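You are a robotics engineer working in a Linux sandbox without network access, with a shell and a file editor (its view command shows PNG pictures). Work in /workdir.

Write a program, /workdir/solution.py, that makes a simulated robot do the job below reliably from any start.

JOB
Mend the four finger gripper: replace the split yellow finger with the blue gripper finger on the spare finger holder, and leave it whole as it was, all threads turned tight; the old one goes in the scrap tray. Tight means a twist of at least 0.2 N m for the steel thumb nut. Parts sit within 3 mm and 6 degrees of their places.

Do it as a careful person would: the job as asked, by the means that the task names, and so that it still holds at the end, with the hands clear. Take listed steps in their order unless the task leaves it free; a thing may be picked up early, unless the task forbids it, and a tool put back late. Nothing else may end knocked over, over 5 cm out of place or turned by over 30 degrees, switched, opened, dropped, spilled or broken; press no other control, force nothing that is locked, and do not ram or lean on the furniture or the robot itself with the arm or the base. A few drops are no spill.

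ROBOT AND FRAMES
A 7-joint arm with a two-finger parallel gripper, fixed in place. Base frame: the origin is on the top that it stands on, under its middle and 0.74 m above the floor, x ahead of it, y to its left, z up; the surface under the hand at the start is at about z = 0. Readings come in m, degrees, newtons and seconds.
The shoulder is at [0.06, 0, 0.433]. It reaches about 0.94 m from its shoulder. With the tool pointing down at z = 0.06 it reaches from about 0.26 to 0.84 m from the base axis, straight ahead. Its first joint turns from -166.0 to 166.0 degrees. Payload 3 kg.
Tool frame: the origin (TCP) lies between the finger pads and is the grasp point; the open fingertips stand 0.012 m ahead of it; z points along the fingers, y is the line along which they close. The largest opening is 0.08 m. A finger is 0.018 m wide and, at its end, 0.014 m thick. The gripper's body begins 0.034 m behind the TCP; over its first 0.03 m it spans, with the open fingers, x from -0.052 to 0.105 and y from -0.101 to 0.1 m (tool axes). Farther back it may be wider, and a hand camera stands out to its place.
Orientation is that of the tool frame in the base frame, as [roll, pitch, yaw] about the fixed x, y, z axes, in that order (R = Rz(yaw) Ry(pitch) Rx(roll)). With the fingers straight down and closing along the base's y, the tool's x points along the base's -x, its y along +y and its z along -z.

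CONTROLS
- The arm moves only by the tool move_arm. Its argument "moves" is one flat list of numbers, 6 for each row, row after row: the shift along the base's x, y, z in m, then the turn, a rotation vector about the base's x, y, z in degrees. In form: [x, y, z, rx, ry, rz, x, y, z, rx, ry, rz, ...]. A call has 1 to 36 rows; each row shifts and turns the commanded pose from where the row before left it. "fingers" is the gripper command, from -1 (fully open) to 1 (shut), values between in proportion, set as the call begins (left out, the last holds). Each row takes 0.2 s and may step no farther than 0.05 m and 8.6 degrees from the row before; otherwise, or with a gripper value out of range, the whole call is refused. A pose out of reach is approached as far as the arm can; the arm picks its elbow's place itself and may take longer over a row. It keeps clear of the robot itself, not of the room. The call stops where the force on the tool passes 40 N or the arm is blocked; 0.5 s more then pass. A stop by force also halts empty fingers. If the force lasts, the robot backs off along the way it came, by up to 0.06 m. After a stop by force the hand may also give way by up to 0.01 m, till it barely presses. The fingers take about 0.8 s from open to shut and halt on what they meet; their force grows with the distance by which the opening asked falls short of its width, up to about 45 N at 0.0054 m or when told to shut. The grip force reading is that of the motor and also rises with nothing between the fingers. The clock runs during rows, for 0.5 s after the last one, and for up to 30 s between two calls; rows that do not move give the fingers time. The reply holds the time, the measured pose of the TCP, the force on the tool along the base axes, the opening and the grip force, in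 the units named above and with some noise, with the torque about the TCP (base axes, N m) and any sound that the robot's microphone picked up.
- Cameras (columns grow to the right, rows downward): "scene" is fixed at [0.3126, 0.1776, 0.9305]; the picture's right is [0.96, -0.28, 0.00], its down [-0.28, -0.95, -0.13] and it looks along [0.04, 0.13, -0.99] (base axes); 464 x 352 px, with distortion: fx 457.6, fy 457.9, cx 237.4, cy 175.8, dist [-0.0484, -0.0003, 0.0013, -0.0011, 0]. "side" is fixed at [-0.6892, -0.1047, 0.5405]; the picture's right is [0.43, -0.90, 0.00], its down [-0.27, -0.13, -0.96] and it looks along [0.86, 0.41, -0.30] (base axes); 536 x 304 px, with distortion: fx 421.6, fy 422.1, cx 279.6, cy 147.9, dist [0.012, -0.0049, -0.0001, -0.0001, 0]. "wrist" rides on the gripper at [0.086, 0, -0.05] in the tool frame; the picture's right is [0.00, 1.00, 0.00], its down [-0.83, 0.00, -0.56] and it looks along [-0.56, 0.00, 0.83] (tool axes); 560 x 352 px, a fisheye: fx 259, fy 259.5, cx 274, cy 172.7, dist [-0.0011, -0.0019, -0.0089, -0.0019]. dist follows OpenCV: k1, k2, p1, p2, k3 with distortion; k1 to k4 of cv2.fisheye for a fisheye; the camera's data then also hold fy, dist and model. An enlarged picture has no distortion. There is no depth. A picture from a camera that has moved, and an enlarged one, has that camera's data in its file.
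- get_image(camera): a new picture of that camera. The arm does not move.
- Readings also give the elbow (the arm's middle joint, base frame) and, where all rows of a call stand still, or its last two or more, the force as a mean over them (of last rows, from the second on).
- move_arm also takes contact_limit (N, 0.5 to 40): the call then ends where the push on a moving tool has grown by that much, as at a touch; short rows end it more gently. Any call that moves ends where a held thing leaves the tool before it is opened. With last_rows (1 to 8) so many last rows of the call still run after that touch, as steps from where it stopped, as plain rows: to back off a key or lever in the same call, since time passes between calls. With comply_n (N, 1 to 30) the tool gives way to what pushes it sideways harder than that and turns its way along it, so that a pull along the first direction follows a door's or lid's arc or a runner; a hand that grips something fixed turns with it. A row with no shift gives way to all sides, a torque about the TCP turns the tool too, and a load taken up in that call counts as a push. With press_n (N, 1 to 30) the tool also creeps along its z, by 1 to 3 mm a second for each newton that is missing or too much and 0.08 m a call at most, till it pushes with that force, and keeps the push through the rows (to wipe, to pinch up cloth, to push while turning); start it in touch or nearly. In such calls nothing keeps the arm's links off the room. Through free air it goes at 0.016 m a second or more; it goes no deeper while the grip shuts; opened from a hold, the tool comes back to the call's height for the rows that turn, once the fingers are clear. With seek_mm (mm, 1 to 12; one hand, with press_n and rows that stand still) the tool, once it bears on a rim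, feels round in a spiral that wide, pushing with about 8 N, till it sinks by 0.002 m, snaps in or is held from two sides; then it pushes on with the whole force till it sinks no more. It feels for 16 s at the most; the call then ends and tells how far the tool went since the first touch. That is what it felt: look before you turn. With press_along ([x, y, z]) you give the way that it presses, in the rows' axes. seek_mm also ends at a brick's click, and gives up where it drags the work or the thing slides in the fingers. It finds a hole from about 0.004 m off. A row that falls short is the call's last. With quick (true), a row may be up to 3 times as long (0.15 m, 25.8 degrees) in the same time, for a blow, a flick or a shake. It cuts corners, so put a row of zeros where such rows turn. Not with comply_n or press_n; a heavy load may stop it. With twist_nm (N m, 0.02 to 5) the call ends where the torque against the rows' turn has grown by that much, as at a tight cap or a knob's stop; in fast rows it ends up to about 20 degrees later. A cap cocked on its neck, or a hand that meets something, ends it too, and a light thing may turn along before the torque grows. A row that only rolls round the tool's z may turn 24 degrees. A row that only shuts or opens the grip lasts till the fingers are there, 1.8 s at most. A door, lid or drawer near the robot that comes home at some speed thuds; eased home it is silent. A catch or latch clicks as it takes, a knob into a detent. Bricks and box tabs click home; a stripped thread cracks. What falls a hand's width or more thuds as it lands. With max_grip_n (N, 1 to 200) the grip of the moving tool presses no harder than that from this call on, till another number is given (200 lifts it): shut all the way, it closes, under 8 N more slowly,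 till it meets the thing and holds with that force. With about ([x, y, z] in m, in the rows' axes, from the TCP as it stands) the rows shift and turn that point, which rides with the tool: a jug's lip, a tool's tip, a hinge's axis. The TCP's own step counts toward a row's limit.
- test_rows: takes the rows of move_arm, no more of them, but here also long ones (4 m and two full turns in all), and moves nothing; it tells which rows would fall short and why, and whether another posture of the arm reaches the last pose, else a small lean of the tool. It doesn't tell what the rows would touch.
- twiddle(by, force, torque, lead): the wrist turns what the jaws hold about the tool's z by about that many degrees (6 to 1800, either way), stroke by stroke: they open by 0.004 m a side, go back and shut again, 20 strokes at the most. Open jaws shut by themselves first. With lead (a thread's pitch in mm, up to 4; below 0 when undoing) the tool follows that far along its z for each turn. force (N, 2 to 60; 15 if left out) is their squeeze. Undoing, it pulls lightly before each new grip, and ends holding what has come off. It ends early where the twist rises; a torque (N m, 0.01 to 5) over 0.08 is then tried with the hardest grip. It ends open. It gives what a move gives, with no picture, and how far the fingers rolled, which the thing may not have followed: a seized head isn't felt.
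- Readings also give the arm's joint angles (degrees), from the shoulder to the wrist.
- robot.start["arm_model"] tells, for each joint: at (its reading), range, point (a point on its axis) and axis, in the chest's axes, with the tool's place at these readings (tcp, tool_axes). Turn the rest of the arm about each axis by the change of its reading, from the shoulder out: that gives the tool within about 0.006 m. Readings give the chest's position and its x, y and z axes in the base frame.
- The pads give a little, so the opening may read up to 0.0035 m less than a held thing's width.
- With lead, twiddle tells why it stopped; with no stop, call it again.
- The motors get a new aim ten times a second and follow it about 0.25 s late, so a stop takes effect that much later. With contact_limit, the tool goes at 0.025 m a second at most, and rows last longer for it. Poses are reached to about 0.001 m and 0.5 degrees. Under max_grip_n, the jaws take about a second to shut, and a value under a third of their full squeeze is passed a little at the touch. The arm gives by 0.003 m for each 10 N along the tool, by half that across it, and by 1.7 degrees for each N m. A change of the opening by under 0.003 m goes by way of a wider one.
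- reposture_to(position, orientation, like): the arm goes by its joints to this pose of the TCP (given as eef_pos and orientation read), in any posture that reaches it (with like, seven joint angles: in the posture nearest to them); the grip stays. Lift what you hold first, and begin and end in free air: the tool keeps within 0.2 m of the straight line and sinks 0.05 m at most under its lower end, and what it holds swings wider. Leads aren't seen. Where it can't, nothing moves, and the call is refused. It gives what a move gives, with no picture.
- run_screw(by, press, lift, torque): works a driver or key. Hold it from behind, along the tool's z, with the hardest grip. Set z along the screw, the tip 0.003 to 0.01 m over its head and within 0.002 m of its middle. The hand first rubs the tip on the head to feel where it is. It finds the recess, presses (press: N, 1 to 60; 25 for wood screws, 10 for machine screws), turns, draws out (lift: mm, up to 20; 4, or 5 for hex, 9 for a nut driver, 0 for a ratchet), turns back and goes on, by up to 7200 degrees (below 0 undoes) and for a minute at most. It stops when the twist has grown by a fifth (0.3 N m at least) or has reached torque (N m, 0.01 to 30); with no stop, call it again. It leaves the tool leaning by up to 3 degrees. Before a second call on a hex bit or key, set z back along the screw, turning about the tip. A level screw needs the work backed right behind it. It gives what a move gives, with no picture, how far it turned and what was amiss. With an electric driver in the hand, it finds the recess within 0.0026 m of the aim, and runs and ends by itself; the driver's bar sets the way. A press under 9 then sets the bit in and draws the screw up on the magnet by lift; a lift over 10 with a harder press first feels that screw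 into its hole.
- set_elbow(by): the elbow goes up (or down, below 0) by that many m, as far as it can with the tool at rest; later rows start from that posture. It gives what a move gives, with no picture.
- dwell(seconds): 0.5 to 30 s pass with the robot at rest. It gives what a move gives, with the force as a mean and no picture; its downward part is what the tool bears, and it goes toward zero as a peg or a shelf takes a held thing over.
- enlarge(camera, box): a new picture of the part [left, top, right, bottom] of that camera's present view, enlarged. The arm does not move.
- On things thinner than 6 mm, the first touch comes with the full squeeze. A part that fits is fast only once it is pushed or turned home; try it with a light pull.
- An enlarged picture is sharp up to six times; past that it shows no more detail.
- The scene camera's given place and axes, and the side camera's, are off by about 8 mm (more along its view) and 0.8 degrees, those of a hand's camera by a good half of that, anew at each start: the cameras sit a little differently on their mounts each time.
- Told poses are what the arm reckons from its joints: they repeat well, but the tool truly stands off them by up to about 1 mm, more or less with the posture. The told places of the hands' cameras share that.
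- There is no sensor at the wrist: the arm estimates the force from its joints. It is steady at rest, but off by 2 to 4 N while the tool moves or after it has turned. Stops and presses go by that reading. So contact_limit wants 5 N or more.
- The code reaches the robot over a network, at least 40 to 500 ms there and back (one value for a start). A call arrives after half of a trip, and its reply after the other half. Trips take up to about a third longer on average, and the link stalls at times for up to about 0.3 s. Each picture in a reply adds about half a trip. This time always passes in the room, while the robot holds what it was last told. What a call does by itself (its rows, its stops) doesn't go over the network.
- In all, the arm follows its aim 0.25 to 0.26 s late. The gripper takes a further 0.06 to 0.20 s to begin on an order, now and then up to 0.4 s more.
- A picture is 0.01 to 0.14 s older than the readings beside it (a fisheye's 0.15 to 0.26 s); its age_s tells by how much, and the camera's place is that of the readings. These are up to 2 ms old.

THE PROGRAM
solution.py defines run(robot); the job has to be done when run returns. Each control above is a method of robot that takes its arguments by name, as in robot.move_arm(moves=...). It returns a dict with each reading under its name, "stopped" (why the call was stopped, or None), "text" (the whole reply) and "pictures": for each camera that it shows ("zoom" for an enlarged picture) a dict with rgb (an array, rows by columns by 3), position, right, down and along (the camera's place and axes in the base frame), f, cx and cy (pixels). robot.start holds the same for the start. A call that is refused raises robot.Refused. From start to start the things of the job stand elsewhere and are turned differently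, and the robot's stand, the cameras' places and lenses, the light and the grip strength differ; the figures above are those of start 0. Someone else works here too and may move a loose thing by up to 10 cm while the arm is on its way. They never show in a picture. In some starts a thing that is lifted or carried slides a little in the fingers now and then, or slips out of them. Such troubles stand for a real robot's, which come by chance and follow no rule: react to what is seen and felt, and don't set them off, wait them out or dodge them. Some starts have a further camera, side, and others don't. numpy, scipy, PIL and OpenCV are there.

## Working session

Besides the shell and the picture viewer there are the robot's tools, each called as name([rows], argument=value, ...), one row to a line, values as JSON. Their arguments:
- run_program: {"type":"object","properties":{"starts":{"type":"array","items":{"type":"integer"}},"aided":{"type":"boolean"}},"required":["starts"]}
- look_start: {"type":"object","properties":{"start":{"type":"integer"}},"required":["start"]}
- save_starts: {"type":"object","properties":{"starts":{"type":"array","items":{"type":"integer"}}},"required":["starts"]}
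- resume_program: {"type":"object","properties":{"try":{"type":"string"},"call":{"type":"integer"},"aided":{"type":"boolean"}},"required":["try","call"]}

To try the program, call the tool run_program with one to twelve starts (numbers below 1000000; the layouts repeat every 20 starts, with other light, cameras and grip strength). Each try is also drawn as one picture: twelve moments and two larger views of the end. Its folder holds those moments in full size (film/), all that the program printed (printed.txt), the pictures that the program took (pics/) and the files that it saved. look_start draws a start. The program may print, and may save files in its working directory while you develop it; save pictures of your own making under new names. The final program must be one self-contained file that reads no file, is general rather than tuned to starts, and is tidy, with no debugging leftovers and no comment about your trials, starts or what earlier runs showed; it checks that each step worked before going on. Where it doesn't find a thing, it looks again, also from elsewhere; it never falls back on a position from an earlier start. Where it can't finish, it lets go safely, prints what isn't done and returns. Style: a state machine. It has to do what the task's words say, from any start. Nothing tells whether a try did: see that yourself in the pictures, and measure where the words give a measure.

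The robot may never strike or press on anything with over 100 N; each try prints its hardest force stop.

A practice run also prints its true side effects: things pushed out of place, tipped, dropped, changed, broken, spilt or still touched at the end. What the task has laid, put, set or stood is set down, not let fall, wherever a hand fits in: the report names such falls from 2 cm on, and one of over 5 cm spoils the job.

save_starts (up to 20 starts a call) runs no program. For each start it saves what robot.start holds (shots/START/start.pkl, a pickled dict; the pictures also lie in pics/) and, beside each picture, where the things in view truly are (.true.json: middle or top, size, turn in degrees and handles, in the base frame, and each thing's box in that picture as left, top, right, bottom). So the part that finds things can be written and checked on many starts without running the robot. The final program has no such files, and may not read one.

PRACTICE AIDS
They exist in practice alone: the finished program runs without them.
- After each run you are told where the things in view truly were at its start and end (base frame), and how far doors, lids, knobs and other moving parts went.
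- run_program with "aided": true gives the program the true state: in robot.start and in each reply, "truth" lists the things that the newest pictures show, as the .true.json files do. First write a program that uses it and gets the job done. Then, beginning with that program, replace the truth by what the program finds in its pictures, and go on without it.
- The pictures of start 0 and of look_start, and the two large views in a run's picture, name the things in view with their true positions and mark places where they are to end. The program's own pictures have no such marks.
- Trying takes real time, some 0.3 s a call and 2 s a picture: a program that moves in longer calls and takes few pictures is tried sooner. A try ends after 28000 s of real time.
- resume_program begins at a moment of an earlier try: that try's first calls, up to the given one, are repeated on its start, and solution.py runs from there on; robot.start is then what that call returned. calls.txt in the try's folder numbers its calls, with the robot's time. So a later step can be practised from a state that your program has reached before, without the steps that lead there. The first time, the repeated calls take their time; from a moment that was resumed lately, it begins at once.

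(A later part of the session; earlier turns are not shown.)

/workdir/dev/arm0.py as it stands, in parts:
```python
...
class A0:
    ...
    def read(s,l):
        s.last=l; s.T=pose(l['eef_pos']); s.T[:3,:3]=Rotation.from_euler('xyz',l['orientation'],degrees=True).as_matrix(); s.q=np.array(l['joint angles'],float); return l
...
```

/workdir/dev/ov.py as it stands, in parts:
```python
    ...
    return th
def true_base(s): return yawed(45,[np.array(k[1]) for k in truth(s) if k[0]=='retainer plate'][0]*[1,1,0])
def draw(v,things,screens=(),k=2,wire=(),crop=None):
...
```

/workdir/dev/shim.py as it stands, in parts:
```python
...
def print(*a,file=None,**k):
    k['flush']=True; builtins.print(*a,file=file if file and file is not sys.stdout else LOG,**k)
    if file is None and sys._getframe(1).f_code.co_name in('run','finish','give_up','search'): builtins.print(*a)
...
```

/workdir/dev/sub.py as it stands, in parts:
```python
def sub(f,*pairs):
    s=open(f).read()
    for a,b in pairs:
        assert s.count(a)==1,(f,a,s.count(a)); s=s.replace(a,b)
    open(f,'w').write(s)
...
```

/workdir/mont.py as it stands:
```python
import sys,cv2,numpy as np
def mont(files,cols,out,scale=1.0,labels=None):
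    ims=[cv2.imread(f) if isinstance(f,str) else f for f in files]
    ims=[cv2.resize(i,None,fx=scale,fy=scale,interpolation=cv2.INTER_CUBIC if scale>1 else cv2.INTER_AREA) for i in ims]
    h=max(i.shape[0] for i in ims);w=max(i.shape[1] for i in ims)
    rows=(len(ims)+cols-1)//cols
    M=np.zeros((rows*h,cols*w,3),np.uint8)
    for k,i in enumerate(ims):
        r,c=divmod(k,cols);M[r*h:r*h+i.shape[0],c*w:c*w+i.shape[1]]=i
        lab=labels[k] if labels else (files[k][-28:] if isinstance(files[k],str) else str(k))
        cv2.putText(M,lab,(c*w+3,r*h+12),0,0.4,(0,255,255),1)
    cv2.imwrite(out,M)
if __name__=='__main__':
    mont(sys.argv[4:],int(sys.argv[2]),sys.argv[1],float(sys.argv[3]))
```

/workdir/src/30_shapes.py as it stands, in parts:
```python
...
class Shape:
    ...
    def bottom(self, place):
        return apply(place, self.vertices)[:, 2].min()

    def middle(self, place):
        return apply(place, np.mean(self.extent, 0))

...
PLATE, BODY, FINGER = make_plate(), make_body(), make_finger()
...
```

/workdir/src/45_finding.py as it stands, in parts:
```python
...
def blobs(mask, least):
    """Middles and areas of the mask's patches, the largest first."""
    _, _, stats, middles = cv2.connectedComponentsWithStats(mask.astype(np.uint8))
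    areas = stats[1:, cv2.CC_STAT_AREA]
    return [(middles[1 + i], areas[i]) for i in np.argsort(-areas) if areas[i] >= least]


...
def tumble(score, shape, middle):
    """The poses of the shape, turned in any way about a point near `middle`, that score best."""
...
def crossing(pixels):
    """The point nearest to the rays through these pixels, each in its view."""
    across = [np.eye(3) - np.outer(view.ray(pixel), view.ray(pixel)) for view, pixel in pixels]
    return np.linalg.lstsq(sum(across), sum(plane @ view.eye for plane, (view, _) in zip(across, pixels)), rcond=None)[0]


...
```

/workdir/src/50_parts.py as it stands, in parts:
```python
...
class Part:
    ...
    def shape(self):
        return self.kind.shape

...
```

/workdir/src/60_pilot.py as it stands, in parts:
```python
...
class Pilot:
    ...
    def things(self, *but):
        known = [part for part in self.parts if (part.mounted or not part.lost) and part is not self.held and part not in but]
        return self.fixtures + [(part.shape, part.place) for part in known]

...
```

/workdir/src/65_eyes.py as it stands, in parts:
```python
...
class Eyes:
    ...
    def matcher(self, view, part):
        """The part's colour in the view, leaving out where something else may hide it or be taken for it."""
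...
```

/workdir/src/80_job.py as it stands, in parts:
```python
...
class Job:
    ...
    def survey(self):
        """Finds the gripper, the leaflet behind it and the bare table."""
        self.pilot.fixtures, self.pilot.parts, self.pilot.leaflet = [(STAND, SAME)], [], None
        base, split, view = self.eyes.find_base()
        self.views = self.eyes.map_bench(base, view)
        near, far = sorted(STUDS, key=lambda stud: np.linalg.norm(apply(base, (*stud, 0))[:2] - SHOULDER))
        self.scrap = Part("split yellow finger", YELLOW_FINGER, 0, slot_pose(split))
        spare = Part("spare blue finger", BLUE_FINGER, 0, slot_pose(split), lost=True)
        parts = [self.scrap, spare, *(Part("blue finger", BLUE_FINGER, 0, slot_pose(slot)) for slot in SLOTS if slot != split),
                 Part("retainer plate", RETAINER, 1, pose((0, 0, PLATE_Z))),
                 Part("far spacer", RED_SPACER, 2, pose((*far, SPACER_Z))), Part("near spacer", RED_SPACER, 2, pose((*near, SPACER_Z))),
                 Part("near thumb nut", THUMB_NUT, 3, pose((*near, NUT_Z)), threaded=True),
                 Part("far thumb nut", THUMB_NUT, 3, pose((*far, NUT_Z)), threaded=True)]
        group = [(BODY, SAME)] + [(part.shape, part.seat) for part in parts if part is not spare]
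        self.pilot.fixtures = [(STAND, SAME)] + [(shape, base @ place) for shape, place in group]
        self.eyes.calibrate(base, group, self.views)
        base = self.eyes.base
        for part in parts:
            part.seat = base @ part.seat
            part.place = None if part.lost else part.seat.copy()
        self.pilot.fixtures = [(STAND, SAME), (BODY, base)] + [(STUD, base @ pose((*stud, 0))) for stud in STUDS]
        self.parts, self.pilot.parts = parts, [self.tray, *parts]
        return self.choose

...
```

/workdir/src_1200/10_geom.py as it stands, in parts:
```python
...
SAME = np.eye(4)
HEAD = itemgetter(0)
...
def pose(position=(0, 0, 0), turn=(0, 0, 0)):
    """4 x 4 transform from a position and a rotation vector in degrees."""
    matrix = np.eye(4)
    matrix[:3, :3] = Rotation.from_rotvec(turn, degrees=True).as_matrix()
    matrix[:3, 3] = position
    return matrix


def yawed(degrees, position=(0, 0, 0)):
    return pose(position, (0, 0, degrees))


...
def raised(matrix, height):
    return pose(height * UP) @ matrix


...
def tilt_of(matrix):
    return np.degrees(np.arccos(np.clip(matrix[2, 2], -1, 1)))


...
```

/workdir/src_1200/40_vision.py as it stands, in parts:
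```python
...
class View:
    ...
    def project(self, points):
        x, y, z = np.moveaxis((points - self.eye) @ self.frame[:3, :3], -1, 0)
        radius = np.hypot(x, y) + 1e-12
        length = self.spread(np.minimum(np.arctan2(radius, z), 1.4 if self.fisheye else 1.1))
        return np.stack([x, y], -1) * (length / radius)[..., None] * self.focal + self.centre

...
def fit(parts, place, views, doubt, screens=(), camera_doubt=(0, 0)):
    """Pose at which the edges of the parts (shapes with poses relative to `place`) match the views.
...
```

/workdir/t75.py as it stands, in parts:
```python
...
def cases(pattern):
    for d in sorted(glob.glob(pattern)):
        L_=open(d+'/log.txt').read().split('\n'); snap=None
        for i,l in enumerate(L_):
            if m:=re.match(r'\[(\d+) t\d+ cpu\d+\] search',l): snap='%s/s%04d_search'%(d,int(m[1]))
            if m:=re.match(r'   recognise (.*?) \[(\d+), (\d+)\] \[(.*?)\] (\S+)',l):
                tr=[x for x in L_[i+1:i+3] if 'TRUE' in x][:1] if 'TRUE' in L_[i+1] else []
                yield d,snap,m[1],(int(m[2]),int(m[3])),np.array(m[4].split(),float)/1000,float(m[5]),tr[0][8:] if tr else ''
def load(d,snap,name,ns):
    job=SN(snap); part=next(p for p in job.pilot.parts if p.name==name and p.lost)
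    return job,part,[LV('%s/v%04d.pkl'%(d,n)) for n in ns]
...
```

```bash
cd /workdir && cat src/40_vision.py; cat t75.py; cat dryall.sh; cat dry.py; cat dev/x9.py
```

```text
# ---------------------------------------------------------------- pictures

class View:
    """A picture with its camera's pose, and with `screens`: things that ride in front of the camera."""

    def __init__(self, picture, frame=None, screens=()):
        self.rgb = np.asarray(picture["rgb"])
        self.size = np.array(self.rgb.shape[1::-1])
        if frame is None:
            frame = pose(picture["position"])
            frame[:3, :3] = Rotation.from_matrix(np.array([picture[axis] for axis in ("right", "down", "along")]).T).as_matrix()
        self.frame, self.screens = frame, list(screens)
        self.focal = np.array([picture["f"], picture.get("fy", picture["f"])])
        self.centre = np.array([picture["cx"], picture["cy"]])
        self.fisheye = picture.get("model") == "fisheye"
        self.lens = np.array(picture.get("dist", np.zeros(5)), float)
        self.blurs = {}

    def relative_to(self, origin):
        view, back = copy.copy(self), inverse(origin)
        view.frame, view.screens = back @ self.frame, [(shape, back @ place) for shape, place in self.screens]
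        return view

    @property
    def eye(self):
        return self.frame[:3, 3]

    def spread(self, angle):
        """Distance from the picture's centre, in focal lengths, at this angle off the camera's axis."""
        if self.fisheye:
            return angle * np.polyval([*self.lens[::-1], 1], angle ** 2)
        return np.tan(angle) * np.polyval([*self.lens[1::-1], 1], np.tan(angle) ** 2)

    def project(self, points):
        x, y, z = np.moveaxis((points - self.eye) @ self.frame[:3, :3], -1, 0)
        radius = np.hypot(x, y) + 1e-12
        length = self.spread(np.minimum(np.arctan2(radius, z), 1.4 if self.fisheye else 1.1))
        return np.stack([x, y], -1) * (length / radius)[..., None] * self.focal + self.centre

    def ray(self, pixel):
        offset = (pixel - self.centre) / self.focal
        angles = np.linspace(0, 1.1, 500)
        angle = np.interp(np.linalg.norm(offset), self.spread(angles), angles)
        return self.frame[:3, :3] @ np.r_[np.sin(angle) * unit(offset), np.cos(angle)]

    def spot(self, pixel, z):
        """The point at height z that the pixel shows."""
        ray = self.ray(pixel)
        return self.eye + ray * (z - self.eye[2]) / min(ray[2], -0.05)

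    def scale(self, point):
        """Pixels to a metre at this point."""
        return np.linalg.norm(np.diff(self.project(point + np.outer([0, 0.001], self.frame[:3, 0])), axis=0)) / 0.001

    def paint(self, things, grow=0):
        """Mask of the pixels that the things cover."""
        mask = np.zeros(self.size[::-1], np.uint8)
        for shape, place in things:
            pixels = np.rint(8 * self.project(apply(place, shape.vertices))).astype(np.int32)
            for corners in np.split(pixels, np.cumsum([len(corners) for corners in shape.corners])[:-1]):
                cv2.fillConvexPoly(mask, cv2.convexHull(corners), 1, cv2.LINE_8, 3)
        return grown(mask, grow)

    @cached_property
    def shades(self):
        """For each pixel: the logarithms of red over green and of blue over green."""
        red, green, blue = cv2.split(np.log(cv2.GaussianBlur(self.rgb.astype(np.float32), (0, 0), 0.8) + 6))
        return np.dstack([red - green, blue - green])

    def shows(self, pixels, border=3):
        inside = ((pixels > border) & (pixels < self.size - 1 - border)).all(-1)
        if self.fisheye:
            inside &= np.linalg.norm(pixels - self.centre, axis=-1) < self.focal[0]
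        return inside

    def hidden(self, points, screens, slack):
        hidden = np.zeros(len(points), bool)
        for shape, place in screens:
            back = inverse(place)
            hidden |= shape.hides(apply(back, points), apply(back, self.eye), slack)
        return hidden

    def blurred(self, sigma):
        key = round(2 * np.log2(max(sigma, 0.7)))
        if key not in self.blurs:
            self.blurs[key] = cv2.GaussianBlur(np.sqrt(self.rgb.astype(np.float32) + 10), (0, 0), 2 ** (key / 2))
        return self.blurs[key]


def grown(mask, pixels):
    return cv2.dilate(mask.astype(np.uint8), np.ones((2 * int(pixels) + 1,) * 2, np.uint8)) > 0


def sample(image, pixels):
    grid = pixels.reshape(len(pixels), -1, 2).astype(np.float32)
    values = cv2.remap(image, grid, None, cv2.INTER_LINEAR, borderMode=cv2.BORDER_REPLICATE)
    return values.reshape(pixels.shape[:-1] + image.shape[2:])


def visible_edges(view, things, screens):
    """Points on the edges and outlines of the things that the view shows, with their directions."""
    points, tangents = [], []
    for shape, place in things:
        flanks, normals = apply(place, shape.flanks[:, :3]), shape.flanks[:, 3:] @ place[:3, :3].T
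        rays = unit(flanks - view.eye)
        grazing = np.abs((rays * normals).sum(1)) < 0.06 * np.linalg.norm(np.cross(rays, place[:3, 2]), axis=1)
        points += [apply(place, shape.edges), flanks[grazing]]
        tangents += [shape.tangents @ place[:3, :3].T, unit(np.cross(rays, normals)[grazing])]
    points, tangents = np.vstack(points), np.vstack(tangents)
    keep = view.shows(view.project(points)) & (np.abs((unit(points - view.eye) * tangents).sum(1)) < 0.95)
    points, tangents = points[keep], tangents[keep]
    keep = ~view.hidden(points, things, -0.0005) & ~view.hidden(points, screens, -0.0003) & ~view.hidden(points, view.screens, 0.001)
    return points[keep], tangents[keep]


OFFSETS = np.linspace(-1, 1, 41)


def edge_profiles(view, things, screens, origin, reach):
    """For each edge point, the contrast found across it within `reach`, and how the point answers to
    a shift and turn of the things (6 columns) and of the camera (6 columns)."""
    points, tangents = visible_edges(view, things, screens)
    if len(points) < 2:
        return np.zeros((0, len(OFFSETS))), np.zeros((0, 12)), np.zeros(0)
    across = unit(np.cross(tangents, points - view.eye))
    pixels = view.project(points)
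    lengthwise = unit(view.project(points + 1e-4 * tangents) - pixels)
    normal = lengthwise[:, ::-1] * (1, -1)
    scale = ((view.project(points + 1e-4 * across) - pixels) * normal).sum(1) / 1e-4
    blur = max(0.7, np.median(np.abs(scale)) * reach / 20)
    line = pixels[:, None] + (scale * reach)[:, None, None] * OFFSETS[:, None] * normal[:, None]
    image, step, side = view.blurred(blur), blur * normal[:, None], 2 * blur * lengthwise[:, None]
    change = sum(sample(image, line + k * side + step) - sample(image, line + k * side - step) for k in (-1, 0, 1)) / 3
    drift = (sample(image, line + side / 2) - sample(image, line - side / 2))
    contrast = np.maximum(np.linalg.norm(change, axis=2) - np.linalg.norm(drift, axis=2), 0) * view.shows(line)
    axes = view.frame[:3, :3]
    answer = np.hstack([across, np.cross(points - origin, across), -across @ axes, -np.cross(points - view.eye, across) @ axes])
    answer[:, [3, 4, 5, 9, 10, 11]] *= np.pi / 180
    return contrast, answer, 1 / np.abs(scale)


def best_shift(contrast, answer, reach):
    """The change, in units of its likely size, that lays the most edge points on edges."""
    strength = np.pad(contrast / (contrast + 1.0), ((0, 0), (1, 1)))
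    rows, random = np.arange(len(strength)), np.random.default_rng(0)
    tries = np.vstack([np.zeros(answer.shape[1]), random.uniform(-1, 1, (2500, answer.shape[1]))])
    for spread in (0.2, 0.1, 0.05, 0.02):
        columns = np.clip(np.rint((tries @ answer.T / reach + 1) * (len(OFFSETS) - 1) / 2) + 1, 0, len(OFFSETS) + 1)
        score = strength[rows, columns.astype(int)].mean(1) * (1 - 0.03 * (tries ** 2).sum(1))
        best = tries[np.argsort(-score)[:20]]
        tries = np.vstack([best, np.repeat(best, 30, 0) + spread * random.normal(size=(600, answer.shape[1]))])
    return best[0]


def nearest_edges(contrast, reach):
    """How far from each point the likeliest edge lies, and how clear it is."""
    peaks = (contrast[:, 1:-1] > contrast[:, :-2]) & (contrast[:, 1:-1] >= contrast[:, 2:])
    clear = peaks * contrast[:, 1:-1] / (contrast[:, 1:-1] + 0.4)
    column = np.argmax(clear * np.exp(-2 * OFFSETS[1:-1] ** 2), 1)
    rows = np.arange(len(contrast))
    before, at, after = (contrast[rows, column + k] for k in (0, 1, 2))
    between_samples = np.clip((after - before) / (2 * (2 * at - before - after) + 1e-9), -0.5, 0.5)
    return reach * (OFFSETS[column + 1] + between_samples * (OFFSETS[1] - OFFSETS[0])), clear[rows, column]


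def fit(parts, place, views, doubt, screens=(), camera_doubt=(0, 0)):
    """Pose at which the edges of the parts (shapes with poses relative to `place`) match the views.

    `doubt` tells how far `place` may be off along and about the base axes (m, degrees); with
    `camera_doubt` the camera's mount is corrected too. Also gives the share of the edges that was found.
    """
    doubt = np.r_[doubt, np.repeat(camera_doubt, 3)]
    free, total = doubt > 0, np.zeros(np.count_nonzero(doubt))
    reach, searched = None, 0
    for remaining in range(7, -1, -1):
        things = [(shape, place @ offset) for shape, offset in parts]

        def measure(distance):
            found = [edge_profiles(view, things, screens, place[:3, 3], distance) for view in views]
            contrast, answer, pixel = (np.concatenate(column) for column in zip(*found))
            return contrast, answer[:, free] * doubt[free], pixel

        if reach is None:
            _, answer, pixel = measure(0.002)
            if len(answer) < 12:
                return place, 0.0
            finest = max(0.0007, 2.5 * np.median(pixel))
            reach = first = max(finest, 1.2 * np.percentile(np.linalg.norm(answer, axis=1), 90))
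        contrast, answer, pixel = measure(reach)
        if len(answer) < 12:
            return place, 0.0
        distance, clear = nearest_edges(contrast, reach)
        noise = np.hypot(0.00015, 0.6 * pixel)
        if remaining == 0:
            return place, float(np.mean((clear > 0.45) & (np.abs(distance) < 2 * noise)))
        if searched < 2 and reach > 1.5 * finest:
            change = best_shift(contrast, answer * reach / first, reach) * reach / first
            searched += 1
        else:
            change = np.zeros(len(total))
            for _ in range(6):
                weight = clear ** 2 / (noise ** 2 + (distance - answer @ change) ** 2) / 4
                normal = (answer.T * weight) @ answer + np.eye(len(total))
                change = np.linalg.solve(normal, (answer.T * weight) @ distance - total)
        total += change
        step = np.zeros(12)
        step[free] = change * doubt[free]
        place = pose(place[:3, 3] + step[:3], step[3:6]) @ pose(-place[:3, 3]) @ place
        for view in views:
            view.frame = view.frame @ pose(step[6:9], step[9:])
        reach = max(finest, reach / 2.5)


def reconcile(parts, place, views):
    """Pose of the parts, which stand on the table, on which all views agree once their camera's mount is corrected."""
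    rows, sides, turns = [np.diag([0.05, 0.05, 3, 0.1, 0.1, 0.05])], [np.zeros(6)], []
    for view in views:
        fits = [fit(parts, pose(depth * view.frame[:3, 2]) @ place, [view], (0.012, 0.012, 0.01, 0, 0, 4)) for depth in (-0.01, 0.01)]
        seen, support = max(fits, key=lambda found: found[1])
        shift, turn = difference(place, seen)
        rows.append(support ** 3 * np.hstack([np.eye(3), -view.frame[:3, :3]]))
        sides.append(support ** 3 * shift)
        turns.append(turn[2])
    shift = np.linalg.lstsq(np.vstack(rows), np.concatenate(sides), rcond=None)[0]
    place = at_height(pose(shift[:3]) @ spun(place, np.median(turns)), 0)
    for view in views:
        view.frame = view.frame @ pose(shift[3:])
    for doubt, camera_doubt in (((0.002, 0.002, 0.001, 0, 0, 1), (0.003, 0.8)), ((0.001, 0.001, 0.001, 0, 0, 0.5), (0.001, 0.3))):
        place = fit(parts, place, views, doubt, camera_doubt=camera_doubt)[0]
    return place
exec(open('dev/ov.py').read())
import re
def cases(pattern):
    for d in sorted(glob.glob(pattern)):
        L_=open(d+'/log.txt').read().split('\n'); snap=None
        for i,l in enumerate(L_):
            if m:=re.match(r'\[(\d+) t\d+ cpu\d+\] search',l): snap='%s/s%04d_search'%(d,int(m[1]))
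            if m:=re.match(r'   recognise (.*?) \[(\d+), (\d+)\] \[(.*?)\] (\S+)',l):
                tr=[x for x in L_[i+1:i+3] if 'TRUE' in x][:1] if 'TRUE' in L_[i+1] else []
                yield d,snap,m[1],(int(m[2]),int(m[3])),np.array(m[4].split(),float)/1000,float(m[5]),tr[0][8:] if tr else ''
def load(d,snap,name,ns):
    job=SN(snap); part=next(p for p in job.pilot.parts if p.name==name and p.lost)
    return job,part,[LV('%s/v%04d.pkl'%(d,n)) for n in ns]
if __name__=='__main__':
    for c in cases(sys.argv[1]):
        if c[5]<1.55 and c[6]: print(c[0][-3:],c[2],c[3],c[5],re.sub(' +',' ',c[6])[-95:])
export OMP_NUM_THREADS=1 OPENBLAS_NUM_THREADS=1; timeout 1500 python3 dry.py 1 2 3 4 5 6 7 8 9 10 > d1.txt 2>&1 & timeout 1500 python3 dry.py 11 12 13 14 15 16 17 18 19 0 > d2.txt 2>&1; wait; cat d1.txt d2.txt | grep -v Done | sed 's/the arm has no way to get there/noway/g'
exec(open('dev/ov.py').read())
import traceback
class Fake:
    class Refused(Exception): pass
    def __init__(s,st):
        s.start=st; s.k=Kinematics(st); s.q=np.array(st['joint angles'],float)[None]; s.T=s.k.forward(s.q)[0][0]; s.op=0.08; s.n=0; s.job=None; s.worst=99; s.reps=0; s.top=0; s.held=[]; s.mingap=9; s.low=set()
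    def reply(s,stop=None):
        T=s.k.forward(s.q)[0][0]; s.n+=1
        return dict(eef_pos=T[:3,3],orientation=Rotation.from_matrix(T[:3,:3]).as_euler('xyz',degrees=True),opening=s.op,wrist_force=[0,0,0],ft_torque=[0,0,0],stopped=stop,**{'joint angles':s.q[0]})
    def move_arm(s,moves,fingers=None,contact_limit=None,twist_nm=None,**kw):
        if fingers is not None: s.op=s.job.width if fingers==1 else 0.04*(1-fingers)
        for r in np.reshape(moves,(-1,6)):
            assert np.linalg.norm(r[:3])<=0.05 and np.linalg.norm(r[3:])<=8.6,r
            N=pose(s.T[:3,3]+r[:3],r[3:])@pose(-s.T[:3,3])@s.T; p=s.job.pilot.held
            if p and contact_limit and r[2]<0:
                P=N@s.job.pilot.grasp
                floor=(p.seat[2,3]+THREAD*(p.kind is THUMB_NUT)) if apart(P,p.seat)<0.01 else P[2,3]-p.shape.bottom(P)+TRAY_FLOOR*(p is s.job.scrap)
                if P[2,3]<floor-0.0005: return s.reply('as was asked')
            s.T=N
            if p and p.round: s.top=max(s.top,N[2,3])
            if np.abs(r).max()>0:
                q,_=s.k.solve(s.q,s.T,3); s.q=np.clip(q,s.k.low-[0,0,0,14,0,0,0],s.k.high); s.worst=min(s.worst,s.k.margin(s.q)[0])
                if s.k.margin(s.q)[0]<2.5: s.low.add((sys._getframe(3).f_code.co_name,s.job.part and s.job.part.name,int(np.argmin(np.minimum(s.q-s.k.low,s.k.high-s.q)))))
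        return s.reply()
    def dwell(s,seconds): return s.reply()
    def reposture_to(s,position,orientation,like):
        s.q=np.array(like)[None]; s.T=s.k.forward(s.q)[0][0]; s.reps+=1
        if s.job.pilot.held and s.job.pilot.held.name not in s.held[-1:]: s.held.append(s.job.pilot.held.name)

        return s.reply()
def world(s):
    st=L(f'shots/{s}/start.pkl'); th=truth(s); B=true_base(s); R=Fake(st); job=Job(R); R.job=job; e=job.eyes; job.arm.note(R.reply()); job.arm.aim=job.arm.tool
    sp=[(k[1],t['yaw']) for k,t in th.items() if k[0]=='blue gripper finger' and k[1][2]<0.06][0]; tr=[(k[1],t['yaw']) for k,t in th.items() if k[0]=='mend scrap'][0]
    lf=[(k[1],t['yaw']) for k,t in th.items() if k[0]=='gripper leaflet']
    LF=yawed(lf[0][1]+180,(*lf[0][0][:2],0))@pose((0,0.0965,0)) if lf else B@pose((0,-0.13,0))
    SP=yawed(sp[1],(*sp[0][:2],0)); TR=yawed(tr[1],(*tr[0][:2],0))
    def map_bench(base,view):
        e.map=TableMap(B); P=e.map.points; Q=apply(inverse(B),P); ok=(Q[...,1]<0.225)&(apply(inverse(LF),P)[...,1]>0)&~((P[...,0]<0.165)&(np.abs(P[...,1])<0.24))
        for T,x,y in((B,.1,.03),(B,.06,.06),(SP,.02,.02),(TR,.08,.06),(B@pose((-.24,.1,0)),.035,.035)): ok&=~(np.abs(apply(inverse(T),P)[...,:2])<(x,y)).all(-1)
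        e.map.votes=ok*2.; job.pilot.leaflet=LF; return []
    def cal(base,g,v): e.base=B
    e.find_base=lambda:(e.overview(B[:3,3]) or B,SLOTS[1],None); e.map_bench=map_bench; e.calibrate=cal; job.arm.look=lambda *a:None
    e.watch=lambda v:True; e.confirm=lambda p:True; e.locate_in_hand=lambda v:job.pilot.grasp; e.seat_offset=lambda v:np.zeros(3)
    job.survey(); job.tray.place,job.tray.lost=TR,False; job.parts[1].place,job.parts[1].lost=SP,False
    def search():
        p=next(p for p in job.parts if p.lost); t=tilt_of(p.place); p.lost=False
        if t<30: P=levelled(p.place)
        else: P=pose(turn=unit(np.cross(p.place[:3,2],UP))*(t-90))@p.place; P[:3,3]=p.place[:3,3]
        p.place=raised(P,-p.shape.bottom(P)); return job.choose
    job.search=search
    def loosen():
        m=job.arm.aim
        for i in range(getattr(job.part,'n',0),6):
            job.stroke(m,1); job.part.n=i+1
            if job.cramped(m): print('cramped',i); return job.release
        job.arm.move(raised(m,THREAD)); job.part.threaded=False; job.part.place=raised(job.part.place,THREAD); return job.lift
    def tighten():
        m=job.arm.aim; job.pilot.held=None; job.part.threaded=True
        for i in range(3):
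            job.stroke(m,-1)
            if i>2 and job.cramped(m): print('cramped',i); return job.release
        job.part.tight=True; job.part.place=job.part.seat; return job.release
    job.loosen,job.tighten=loosen,tighten; e.confirm=lambda p,v=None:True; job.arm.look=lambda *a:View(job.arm.wrist_picture,job.arm.tool@job.arm.mount)
    return job,R,B
def drive(job,R,B):
    state=job.choose; picks=0; bad=[]
    while state:
        name=state.__name__; t=time.time()
        try: state=state()
        except Trouble as tr:
            bad.append((name,job.part.name,str(tr))); state=job.recover if len(bad)<3 else None
        picks+=name=='lift'
        if V and name in('reach','carry'):
            T=inverse(B)@job.arm.tool; print('%-6s %-20s uv %s yaw %4.0f lean %3.0f  j %s %.1fs'%(name,job.part.name,np.round(T[:3,3],3),heading(T[:3,0]),np.degrees(np.arcsin(T[2,0])),job.arm.joints.round(),time.time()-t))
    return picks,bad
if __name__=='__main__':
    S=[int(a) for a in sys.argv[1:]] or range(20); V=len(S)==1
    for s in S:
        t=time.time(); job,R,B=world(s); picks,bad=drive(job,R,B); print(s,'picks',picks,'reps',R.reps,'HELD',R.held,'top %.2f'%R.top,'margin %.0f'%R.worst,'cpu %.0f'%(time.time()-t),bad,R.low or '',flush=True)
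# ---- practice fixture: lets parts go in mid carry
RNG=None; DROPPED={}; PLAN={}
_follow=Arm.follow
def follow(self,way):
    f=sys._getframe(1)
    if f.f_code.co_name=='go' and sys._getframe(2).f_code.co_name=='carry':
        job=sys._getframe(2).f_locals['self']; part=job.pilot.held
        key=(part.name,part is job.due); left=next((n for k,n in PLAN.items() if k in part.name),0)
        upright=tilt_of(self.tool@job.pilot.grasp)<30
        if DROPPED.get(key,0)<left and upright and not part.lost:
            DROPPED[key]=DROPPED.get(key,0)+1
            self.aim=self.tool; steps=along([self.tool,*way],0.025,8.51); k=max(1,int(RNG.uniform(0.1,0.85)*len(steps)))
            self.move(*steps[:k]); print('DROP',part.name,'at',mm(apply(inverse(job.eyes.base),(self.tool@job.pilot.grasp)[:3,3])),'call',PX.n)
            try: self.move(*steps[k:k+4],steps[min(k+3,len(steps)-1)],fingers=1-(job.width+0.004)/0.04)
            except Trouble: pass
            raise Slipped('let go by the fixture')
    return _follow(self,way)
Arm.follow=follow
_examine=Eyes.examine
def examine(self,part,point):
    r=_examine(self,part,point)
    for t in PX.truth:
        if 'centre' in t and t['name'].split()[-1]==part.name.split()[-1] and np.linalg.norm(np.array(t['centre'])-point)<0.12 and (part.shape is not FINGER or t['tilt']>2 or t['centre'][2]<0.1) and ('yellow' in t['name'])==('yellow' in part.name):
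            print('   TRUE',t['name'],t['centre'],'uv',mm(apply(inverse(self.base),t['centre'])),'yaw',t['yaw'],'tilt',t['tilt'],t['foot_top_z'],'found' if r else 'MISSED')
    return r
Eyes.examine=examine
_run=run
def run(robot):
    global RNG,PLAN
    seed=int(robot.start['pictures']['wrist']['rgb'].astype(np.int64).sum()); RNG=np.random.default_rng(seed)
    PLAN=PLANS[seed%len(PLANS)]; print('PLAN',PLAN)
    _run(robot)
```

```bash
cd /workdir && cat dev/ov.py dev/sub.py; cat > t76.py <<'E'
exec(open('t75.py').read().split("if __name__")[0])
C=[(405,'spare blue finger',(468,471)),(406,'retainer plate',(443,446)),(406,'split yellow finger',(473,476)),(407,'retainer plate',(447,450)),(409,'split yellow finger',(514,518)),(415,'spacer',(347,350)),(417,'retainer plate',(415,418))]
for st,nm,ns in C:
    for c in cases('runs/049_start%d'%st):
        if c[3]==ns: print(c[0][-3:],c[1][-12:],c[2],c[3],c[4],c[5],re.sub(' +',' ',c[6]))
E
python3 t76.py
```

```text
import pickle,glob,sys,time,json
from mont import mont
for f in sorted(glob.glob('src/*.py')): exec(open(f).read())
np.set_printoptions(precision=4,suppress=True,linewidth=200)
L=lambda f:pickle.load(open(f,'rb'))
def truth(s):
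    th={}
    for f in sorted(glob.glob(f'shots/{s%20}/pics/*.true.json')):
        for t in json.load(open(f))['things']:
            th[(t['name'],tuple(t.get('centre',t.get('top'))))]=t
    return th
def true_base(s): return yawed(45,[np.array(k[1]) for k in truth(s) if k[0]=='retainer plate'][0]*[1,1,0])
def draw(v,things,screens=(),k=2,wire=(),crop=None):
    im=cv2.resize(np.ascontiguousarray(v.rgb[...,::-1]),None,fx=k,fy=k,interpolation=cv2.INTER_CUBIC)
    if things:
        P,T=visible_edges(v,things,screens)
        for p in v.project(P): cv2.circle(im,tuple(int(x) for x in np.round(((p+0.5)*k-0.5)*8)),8,(255,0,255),-1,cv2.LINE_AA,3)
    for sh,pl in wire:
        for c in sh.corners:
            h=cv2.convexHull(np.round((v.project(apply(pl,c))+0.5)*k).astype(np.int32)); cv2.polylines(im,[h],True,(0,255,255),1,cv2.LINE_AA)
    if crop:
        c=((v.project(P).min(0)+v.project(P).max(0))/2*k).astype(int); x,y=np.clip(c-crop//2,0,np.maximum(np.array(im.shape[1::-1])-crop,0)); im=im[y:y+crop,x:x+crop]
    return im
def classes(m):
    im=np.zeros(m['table'].shape+(3,),np.uint8)
    for n,c in dict(table=(60,140,60),blue=(255,100,0),red=(0,0,255),yellow=(0,220,255),plain=(140,140,140)).items(): im[m[n]]=c
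    return im
def LV(f):
    v=object.__new__(View); v.__dict__.update(L(f)); v.screens=jaws(v.tool,v.opening); return v
def SN(path):
    src=open('dev/shim.py').read(); g=globals(); g['PX']=None
    exec(src[src.index('def restore'):src.index('class Halt')],g)
    return restore(open(sorted(glob.glob(path+'*.snap'))[-1],'rb').read())
def sub(f,*pairs):
    s=open(f).read()
    for a,b in pairs:
        assert s.count(a)==1,(f,a,s.count(a)); s=s.replace(a,b)
    open(f,'w').write(s)
def cut(f,a,b):
    s=open(f).read(); i=s.index(a); return s[i:s.index(b,i)]
405 s0462_search blue finger (468, 471) [0.3042 0.2899 0.1153] 0.75 blue gripper finger [0.339, 0.259, 0.04] uv [-17.1 -71.5 39.7] yaw 144.0 tilt 151 [-0.009, 0.09] MISSED
406 s0437_search retainer plate (443, 446) [0.3042 0.444  0.004 ] 1.17 retainer plate [0.307, 0.439, 0.026] uv [ 88.2 127.6 26.4] yaw -179.0 tilt 167 [-0.004, 0.055] found
406 s0467_search split yellow finger (473, 476) [0.2787 0.4429 0.0186] 1.12 split yellow finger [0.27, 0.444, 0.032] uv [ 65.8 157.5 32.4] yaw 73.0 tilt 106 [0.005, 0.059] found
407 s0441_search retainer plate (447, 450) [0.3139 0.3827 0.004 ] 0.84 retainer plate [0.313, 0.383, 0.015] uv [ 52.3 134.4 15.3] yaw -151.0 tilt 15 [0.0, 0.031] MISSED
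409 s0508_search split yellow finger (514, 518) [0.377  0.4667 0.0114] 0.72 split yellow finger [0.375, 0.465, 0.037] uv [104.2 48.7 37.3] yaw 173.0 tilt 64 [-0.001, 0.074] MISSED
415 s0329_search near spacer (347, 350) [0.3539 0.236  0.0101] 0.92 red spacer [0.345, 0.242, 0.02] uv [-75.1 -37.8 19.5] yaw -122.0 tilt 0 [0.015, 0.025] MISSED
417 s0409_search retainer plate (415, 418) [0.2183 0.4146 0.004 ] 0.88 retainer plate [0.216, 0.428, 0.02] uv [-33.9 184.9 20.3] yaw -106.0 tilt 171 [0.0, 0.039] MISSED
```

```bash
cd /workdir && cat > t77.py <<'E'
exec(open('t75.py').read().split("if __name__")[0])
C=[(405,(468,471)),(406,(443,446)),(406,(473,476)),(407,(447,450)),(409,(514,518)),(415,(347,350)),(417,(415,418))]
ims=[]
for st,ns in C:
    c=next(c for c in cases('runs/049_start%d'%st) if c[3]==ns)
    job,part,views=load(c[0],c[1],c[2],ns); e=job.eyes; point=c[4]
    matches=[e.matcher(v,part) for v in views]; pixels=[]
    for match in matches:
        if patches := blobs(ndimage.binary_opening(match.colour & match.judged, iterations=2), 30)[:4]:
            near = match.view.project(point)
            pixels.append((match.view, max(patches, key=lambda patch: np.sqrt(patch[1]) - np.linalg.norm(patch[0] - near))[0]))
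    cs=lambda P:np.mean([m(P) for m in matches])
    t=time.time(); mid=crossing(pixels) if len(pixels)==2 else point
    G=tumble(cs,part.shape,mid); t1=time.time()-t; res=[]
    for P in G:
        Q,q=fit([(part.shape,SAME)],P,views,(0.003,0.003,0.003,6,6,6),job.pilot.things(part)); res.append((q+cs(Q),q,cs(P),Q))
    res.sort(key=lambda r:-r[0]); print(st,c[2],c[5],'mid',mid,'%.1fs'%t1,re.sub(' +',' ',c[6])[-100:])
    for r in res: print('    %.2f q %.2f c0 %.2f'%r[:3],part.shape.middle(r[3]),'tilt %.0f'%tilt_of(r[3]))
    for v in views: ims.append(cv2.resize(draw(v,[(part.shape,res[0][3])],k=1),(350,350)))
mont(ims,'v/a.png',cols=4) if 0 else cv2.imwrite('v/a.png',np.vstack([np.hstack((ims+[ims[0]*0]*2)[i:i+4]) for i in range(0,16,4)]))
E
python3 t77.py
```

```text
405 blue finger 0.75 mid [0.3342 0.2652 0.0523] 1.7s e gripper finger [0.339, 0.259, 0.04] uv [-17.1 -71.5 39.7] yaw 144.0 tilt 151 [-0.009, 0.09] MISSED
    1.41 q 0.52 c0 0.81 [0.3397 0.2571 0.0413] tilt 148
    1.41 q 0.52 c0 0.81 [0.34   0.2557 0.0418] tilt 149
    1.38 q 0.50 c0 0.81 [0.34   0.2556 0.0419] tilt 149
    1.24 q 0.38 c0 0.81 [0.3397 0.2569 0.0427] tilt 147
406 retainer plate 1.17 mid [ 0.3099  0.4549 -0.0038] 1.6s retainer plate [0.307, 0.439, 0.026] uv [ 88.2 127.6 26.4] yaw -179.0 tilt 167 [-0.004, 0.055] found
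    1.12 q 0.45 c0 0.67 [0.3077 0.45   0.0071] tilt 147
    1.12 q 0.45 c0 0.66 [0.3076 0.45   0.007 ] tilt 147
    1.10 q 0.43 c0 0.67 [0.3075 0.4513 0.0053] tilt 146
    1.08 q 0.42 c0 0.66 [0.3068 0.4522 0.0039] tilt 146
406 split yellow finger 1.12 mid [0.2801 0.4492 0.0199] 1.9s plit yellow finger [0.27, 0.444, 0.032] uv [ 65.8 157.5 32.4] yaw 73.0 tilt 106 [0.005, 0.059] found
    1.34 q 0.54 c0 0.78 [0.2726 0.4458 0.0304] tilt 116
    1.33 q 0.53 c0 0.77 [0.2729 0.446  0.0299] tilt 117
    1.30 q 0.54 c0 0.77 [0.2772 0.4504 0.0229] tilt 123
    1.28 q 0.52 c0 0.77 [0.2775 0.4507 0.0226] tilt 123
407 retainer plate 0.84 mid [ 0.3064  0.3962 -0.0132] 1.6s retainer plate [0.313, 0.383, 0.015] uv [ 52.3 134.4 15.3] yaw -151.0 tilt 15 [0.0, 0.031] MISSED
    1.01 q 0.47 c0 0.53 [0.3112 0.3905 0.0039] tilt 41
    1.00 q 0.45 c0 0.54 [0.3114 0.3898 0.005 ] tilt 39
    1.00 q 0.44 c0 0.54 [0.3115 0.3897 0.0052] tilt 39
    0.99 q 0.44 c0 0.53 [0.3113 0.3904 0.0043] tilt 40
409 split yellow finger 0.72 mid [0.3755 0.4675 0.0291] 2.0s it yellow finger [0.375, 0.465, 0.037] uv [104.2 48.7 37.3] yaw 173.0 tilt 64 [-0.001, 0.074] MISSED
    1.80 q 0.89 c0 0.84 [0.3753 0.4651 0.0367] tilt 64
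    1.79 q 0.89 c0 0.82 [0.3753 0.4651 0.0367] tilt 64
    1.79 q 0.89 c0 0.86 [0.3753 0.4651 0.0367] tilt 64
    1.57 q 0.69 c0 0.83 [0.3759 0.4656 0.037 ] tilt 64
415 near spacer 0.92 mid [0.3444 0.2419 0.0209] 2.0s red spacer [0.345, 0.242, 0.02] uv [-75.1 -37.8 19.5] yaw -122.0 tilt 0 [0.015, 0.025] MISSED
    1.66 q 0.76 c0 0.90 [0.3444 0.2417 0.0214] tilt 1
    1.65 q 0.75 c0 0.90 [0.3444 0.2417 0.0214] tilt 1
    1.65 q 0.75 c0 0.90 [0.3444 0.2417 0.0214] tilt 1
    1.64 q 0.74 c0 0.90 [0.3444 0.2417 0.0214] tilt 1
417 retainer plate 0.88 mid [0.2187 0.4156 0.0082] 1.6s retainer plate [0.216, 0.428, 0.02] uv [-33.9 184.9 20.3] yaw -106.0 tilt 171 [0.0, 0.039] MISSED
    1.68 q 0.96 c0 0.74 [0.2162 0.4285 0.0193] tilt 171
    1.68 q 0.96 c0 0.74 [0.2162 0.4285 0.0193] tilt 171
    1.68 q 0.96 c0 0.75 [0.2162 0.4285 0.0193] tilt 171
    1.68 q 0.96 c0 0.75 [0.2162 0.4285 0.0193] tilt 171
```

View /workdir/v/a.png

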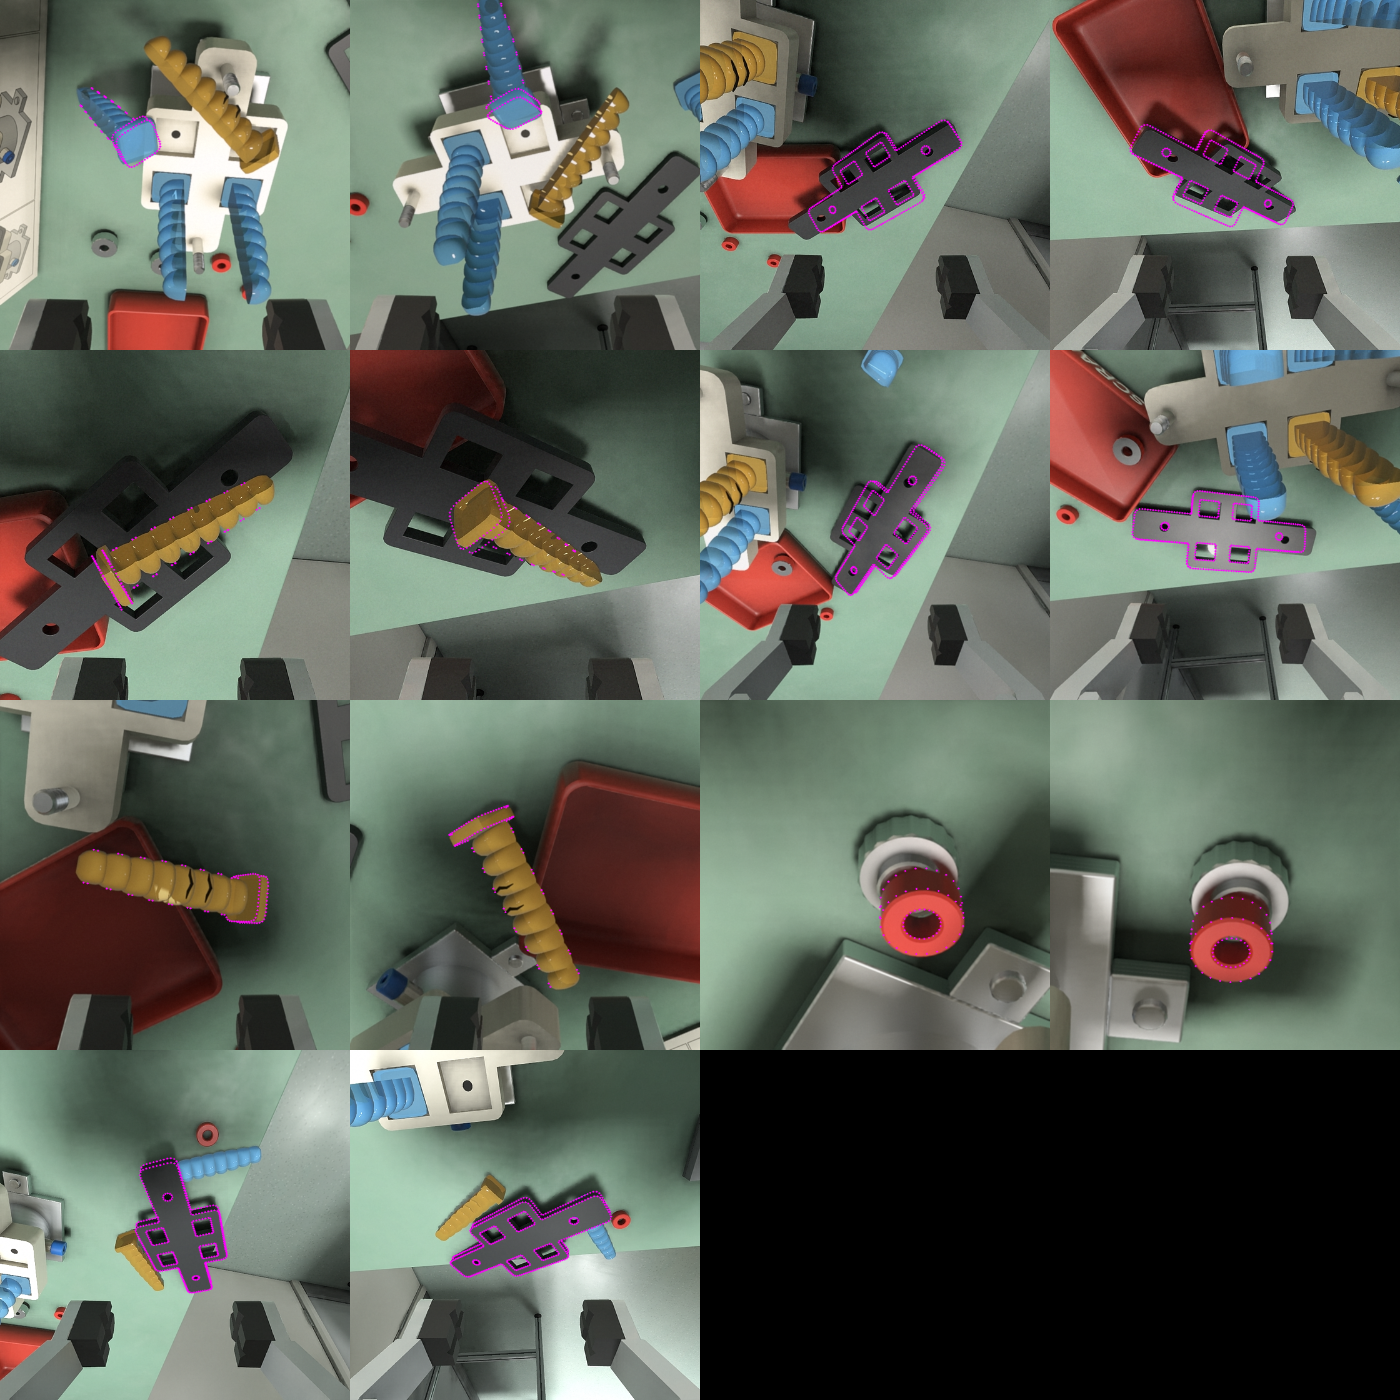

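```bash
cd /workdir && cat > t77.py <<'E'
exec(open('t75.py').read().split("if __name__")[0])
C=[(405,(468,471)),(406,(443,446)),(406,(473,476)),(407,(447,450)),(409,(514,518)),(415,(347,350)),(417,(415,418))]
def tumble(score, shape, middle):
    random, centre = np.random.default_rng(0), pose(-shape.middle(SAME))
    tries = [pose(middle, turn) for turn in Rotation.from_quat(random.normal(size=(360, 4))).as_rotvec(degrees=True)]
    best = []
    for spread, count in ((1.0, 12), (0.6, 8), (0.35, 6), (0.2, 4), (0.1, 4), (0.0, 4)):
        tries = [raised(place, max(0, -shape.bottom(place @ centre))) for place in tries]
        best = sorted(best + [(-score(place @ centre), place) for place in tries], key=HEAD)[:count]
        tries = [place @ pose(random.normal(0, spread * (0.002 + 0.04 * shape.size), 3), random.normal(0, 12 * spread, 3))
                 for _, place in best for _ in range(16)]
    return [place @ centre for _, place in best]
for st,ns in C:
    c=next(c for c in cases('runs/049_start%d'%st) if c[3]==ns)
    job,part,views=load(c[0],c[1],c[2],ns); e=job.eyes; point=c[4]
    matches=[e.matcher(v,part) for v in views]; pixels=[]
    for match in matches:
        if patches := blobs(ndimage.binary_opening(match.colour & match.judged, iterations=2), 30)[:4]:
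            near = match.view.project(point)
            pixels.append((match.view, max(patches, key=lambda patch: np.sqrt(patch[1]) - np.linalg.norm(patch[0] - near))[0]))
    cs=lambda P:np.mean([m(P) for m in matches])
    t=time.time(); mid=crossing(pixels) if len(pixels)==2 else point
    G=tumble(cs,part.shape,mid)[:2]; t1=time.time()-t; res=[]
    P=G[0]
    if part.shape is FINGER: G+= [P@yawed(a) for a in(90,180,270)]
    print(st,c[2],c[5],'mid',mid,'%.1fs'%t1,re.sub(' +',' ',c[6])[-100:])
    for P in G:
        Q=P; s=''
        for k in range(3):
            Q,q=fit([(part.shape,SAME)],Q,views,(0.003,0.003,0.004,7,7,7),job.pilot.things(part)); s+=' %.2f'%(q+cs(Q))
        print('   ',s,'q %.2f c0 %.2f'%(q,cs(P)),part.shape.middle(Q),'tilt %.0f'%tilt_of(Q),'%.1f'%(time.time()-t))
E
python3 t77.py
```

```text
405 blue finger 0.75 mid [0.3342 0.2652 0.0523] 1.7s e gripper finger [0.339, 0.259, 0.04] uv [-17.1 -71.5 39.7] yaw 144.0 tilt 151 [-0.009, 0.09] MISSED
     1.40 1.47 1.57 q 0.66 c0 0.81 [0.3391 0.2574 0.042 ] tilt 150 1.9
     1.39 1.46 1.59 q 0.68 c0 0.81 [0.3391 0.2573 0.0418] tilt 150 2.2
     1.65 1.76 1.76 q 0.81 c0 0.78 [0.3391 0.2584 0.0407] tilt 151 2.4
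     1.31 1.46 1.46 q 0.60 c0 0.61 [0.3406 0.2584 0.0423] tilt 149 2.7
     1.43 1.54 1.51 q 0.61 c0 0.64 [0.3419 0.2568 0.0441] tilt 145 2.9
406 retainer plate 1.17 mid [ 0.3099  0.4549 -0.0038] 1.7s retainer plate [0.307, 0.439, 0.026] uv [ 88.2 127.6 26.4] yaw -179.0 tilt 167 [-0.004, 0.055] found
     1.79 1.79 1.79 q 0.95 c0 0.79 [0.3061 0.4389 0.0257] tilt 13 2.5
     1.79 1.79 1.79 q 0.96 c0 0.78 [0.3061 0.4389 0.0257] tilt 13 3.2
406 split yellow finger 1.12 mid [0.2801 0.4492 0.0199] 1.9s plit yellow finger [0.27, 0.444, 0.032] uv [ 65.8 157.5 32.4] yaw 73.0 tilt 106 [0.005, 0.059] found
     1.01 1.12 1.07 q 0.34 c0 0.71 [0.2764 0.4467 0.0287] tilt 87 2.2
     0.99 1.01 1.06 q 0.33 c0 0.70 [0.2772 0.4453 0.0304] tilt 84 2.4
     1.05 1.06 1.06 q 0.36 c0 0.72 [0.2782 0.4501 0.0218] tilt 94 2.7
     1.05 1.06 1.05 q 0.35 c0 0.43 [0.2764 0.4442 0.0249] tilt 85 2.9
     1.08 1.09 1.10 q 0.37 c0 0.46 [0.2765 0.4441 0.0254] tilt 85 3.2
407 retainer plate 0.84 mid [ 0.3064  0.3962 -0.0132] 1.6s retainer plate [0.313, 0.383, 0.015] uv [ 52.3 134.4 15.3] yaw -151.0 tilt 15 [0.0, 0.031] MISSED
     1.76 1.75 1.75 q 0.94 c0 0.81 [0.3134 0.3837 0.0153] tilt 15 2.3
     1.75 1.75 1.75 q 0.94 c0 0.79 [0.3134 0.3837 0.0153] tilt 15 3.1
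409 split yellow finger 0.72 mid [0.3755 0.4675 0.0291] 1.8s it yellow finger [0.375, 0.465, 0.037] uv [104.2 48.7 37.3] yaw 173.0 tilt 64 [-0.001, 0.074] MISSED
     1.79 1.80 1.80 q 0.89 c0 0.87 [0.3753 0.4651 0.0367] tilt 64 2.1
     1.79 1.81 1.79 q 0.89 c0 0.87 [0.3753 0.4651 0.0368] tilt 64 2.4
     1.60 1.60 1.60 q 0.79 c0 0.80 [0.3754 0.4654 0.0372] tilt 64 2.6
     1.57 1.53 1.52 q 0.68 c0 0.70 [0.3789 0.4647 0.0318] tilt 65 2.9
     1.37 1.41 1.40 q 0.62 c0 0.60 [0.3773 0.4664 0.0353] tilt 66 3.2
415 near spacer 0.92 mid [0.3444 0.2419 0.0209] 2.0s red spacer [0.345, 0.242, 0.02] uv [-75.1 -37.8 19.5] yaw -122.0 tilt 0 [0.015, 0.025] MISSED
     1.65 1.66 1.65 q 0.75 c0 0.90 [0.3444 0.2417 0.0214] tilt 1 2.2
     1.64 1.66 1.64 q 0.73 c0 0.90 [0.3444 0.2417 0.0214] tilt 1 2.4
417 retainer plate 0.88 mid [0.2187 0.4156 0.0082] 1.6s retainer plate [0.216, 0.428, 0.02] uv [-33.9 184.9 20.3] yaw -106.0 tilt 171 [0.0, 0.039] MISSED
     1.68 1.68 1.68 q 0.96 c0 0.74 [0.2162 0.4285 0.0192] tilt 171 2.6
     1.66 1.68 1.68 q 0.96 c0 0.74 [0.2162 0.4285 0.0192] tilt 171 3.3
```

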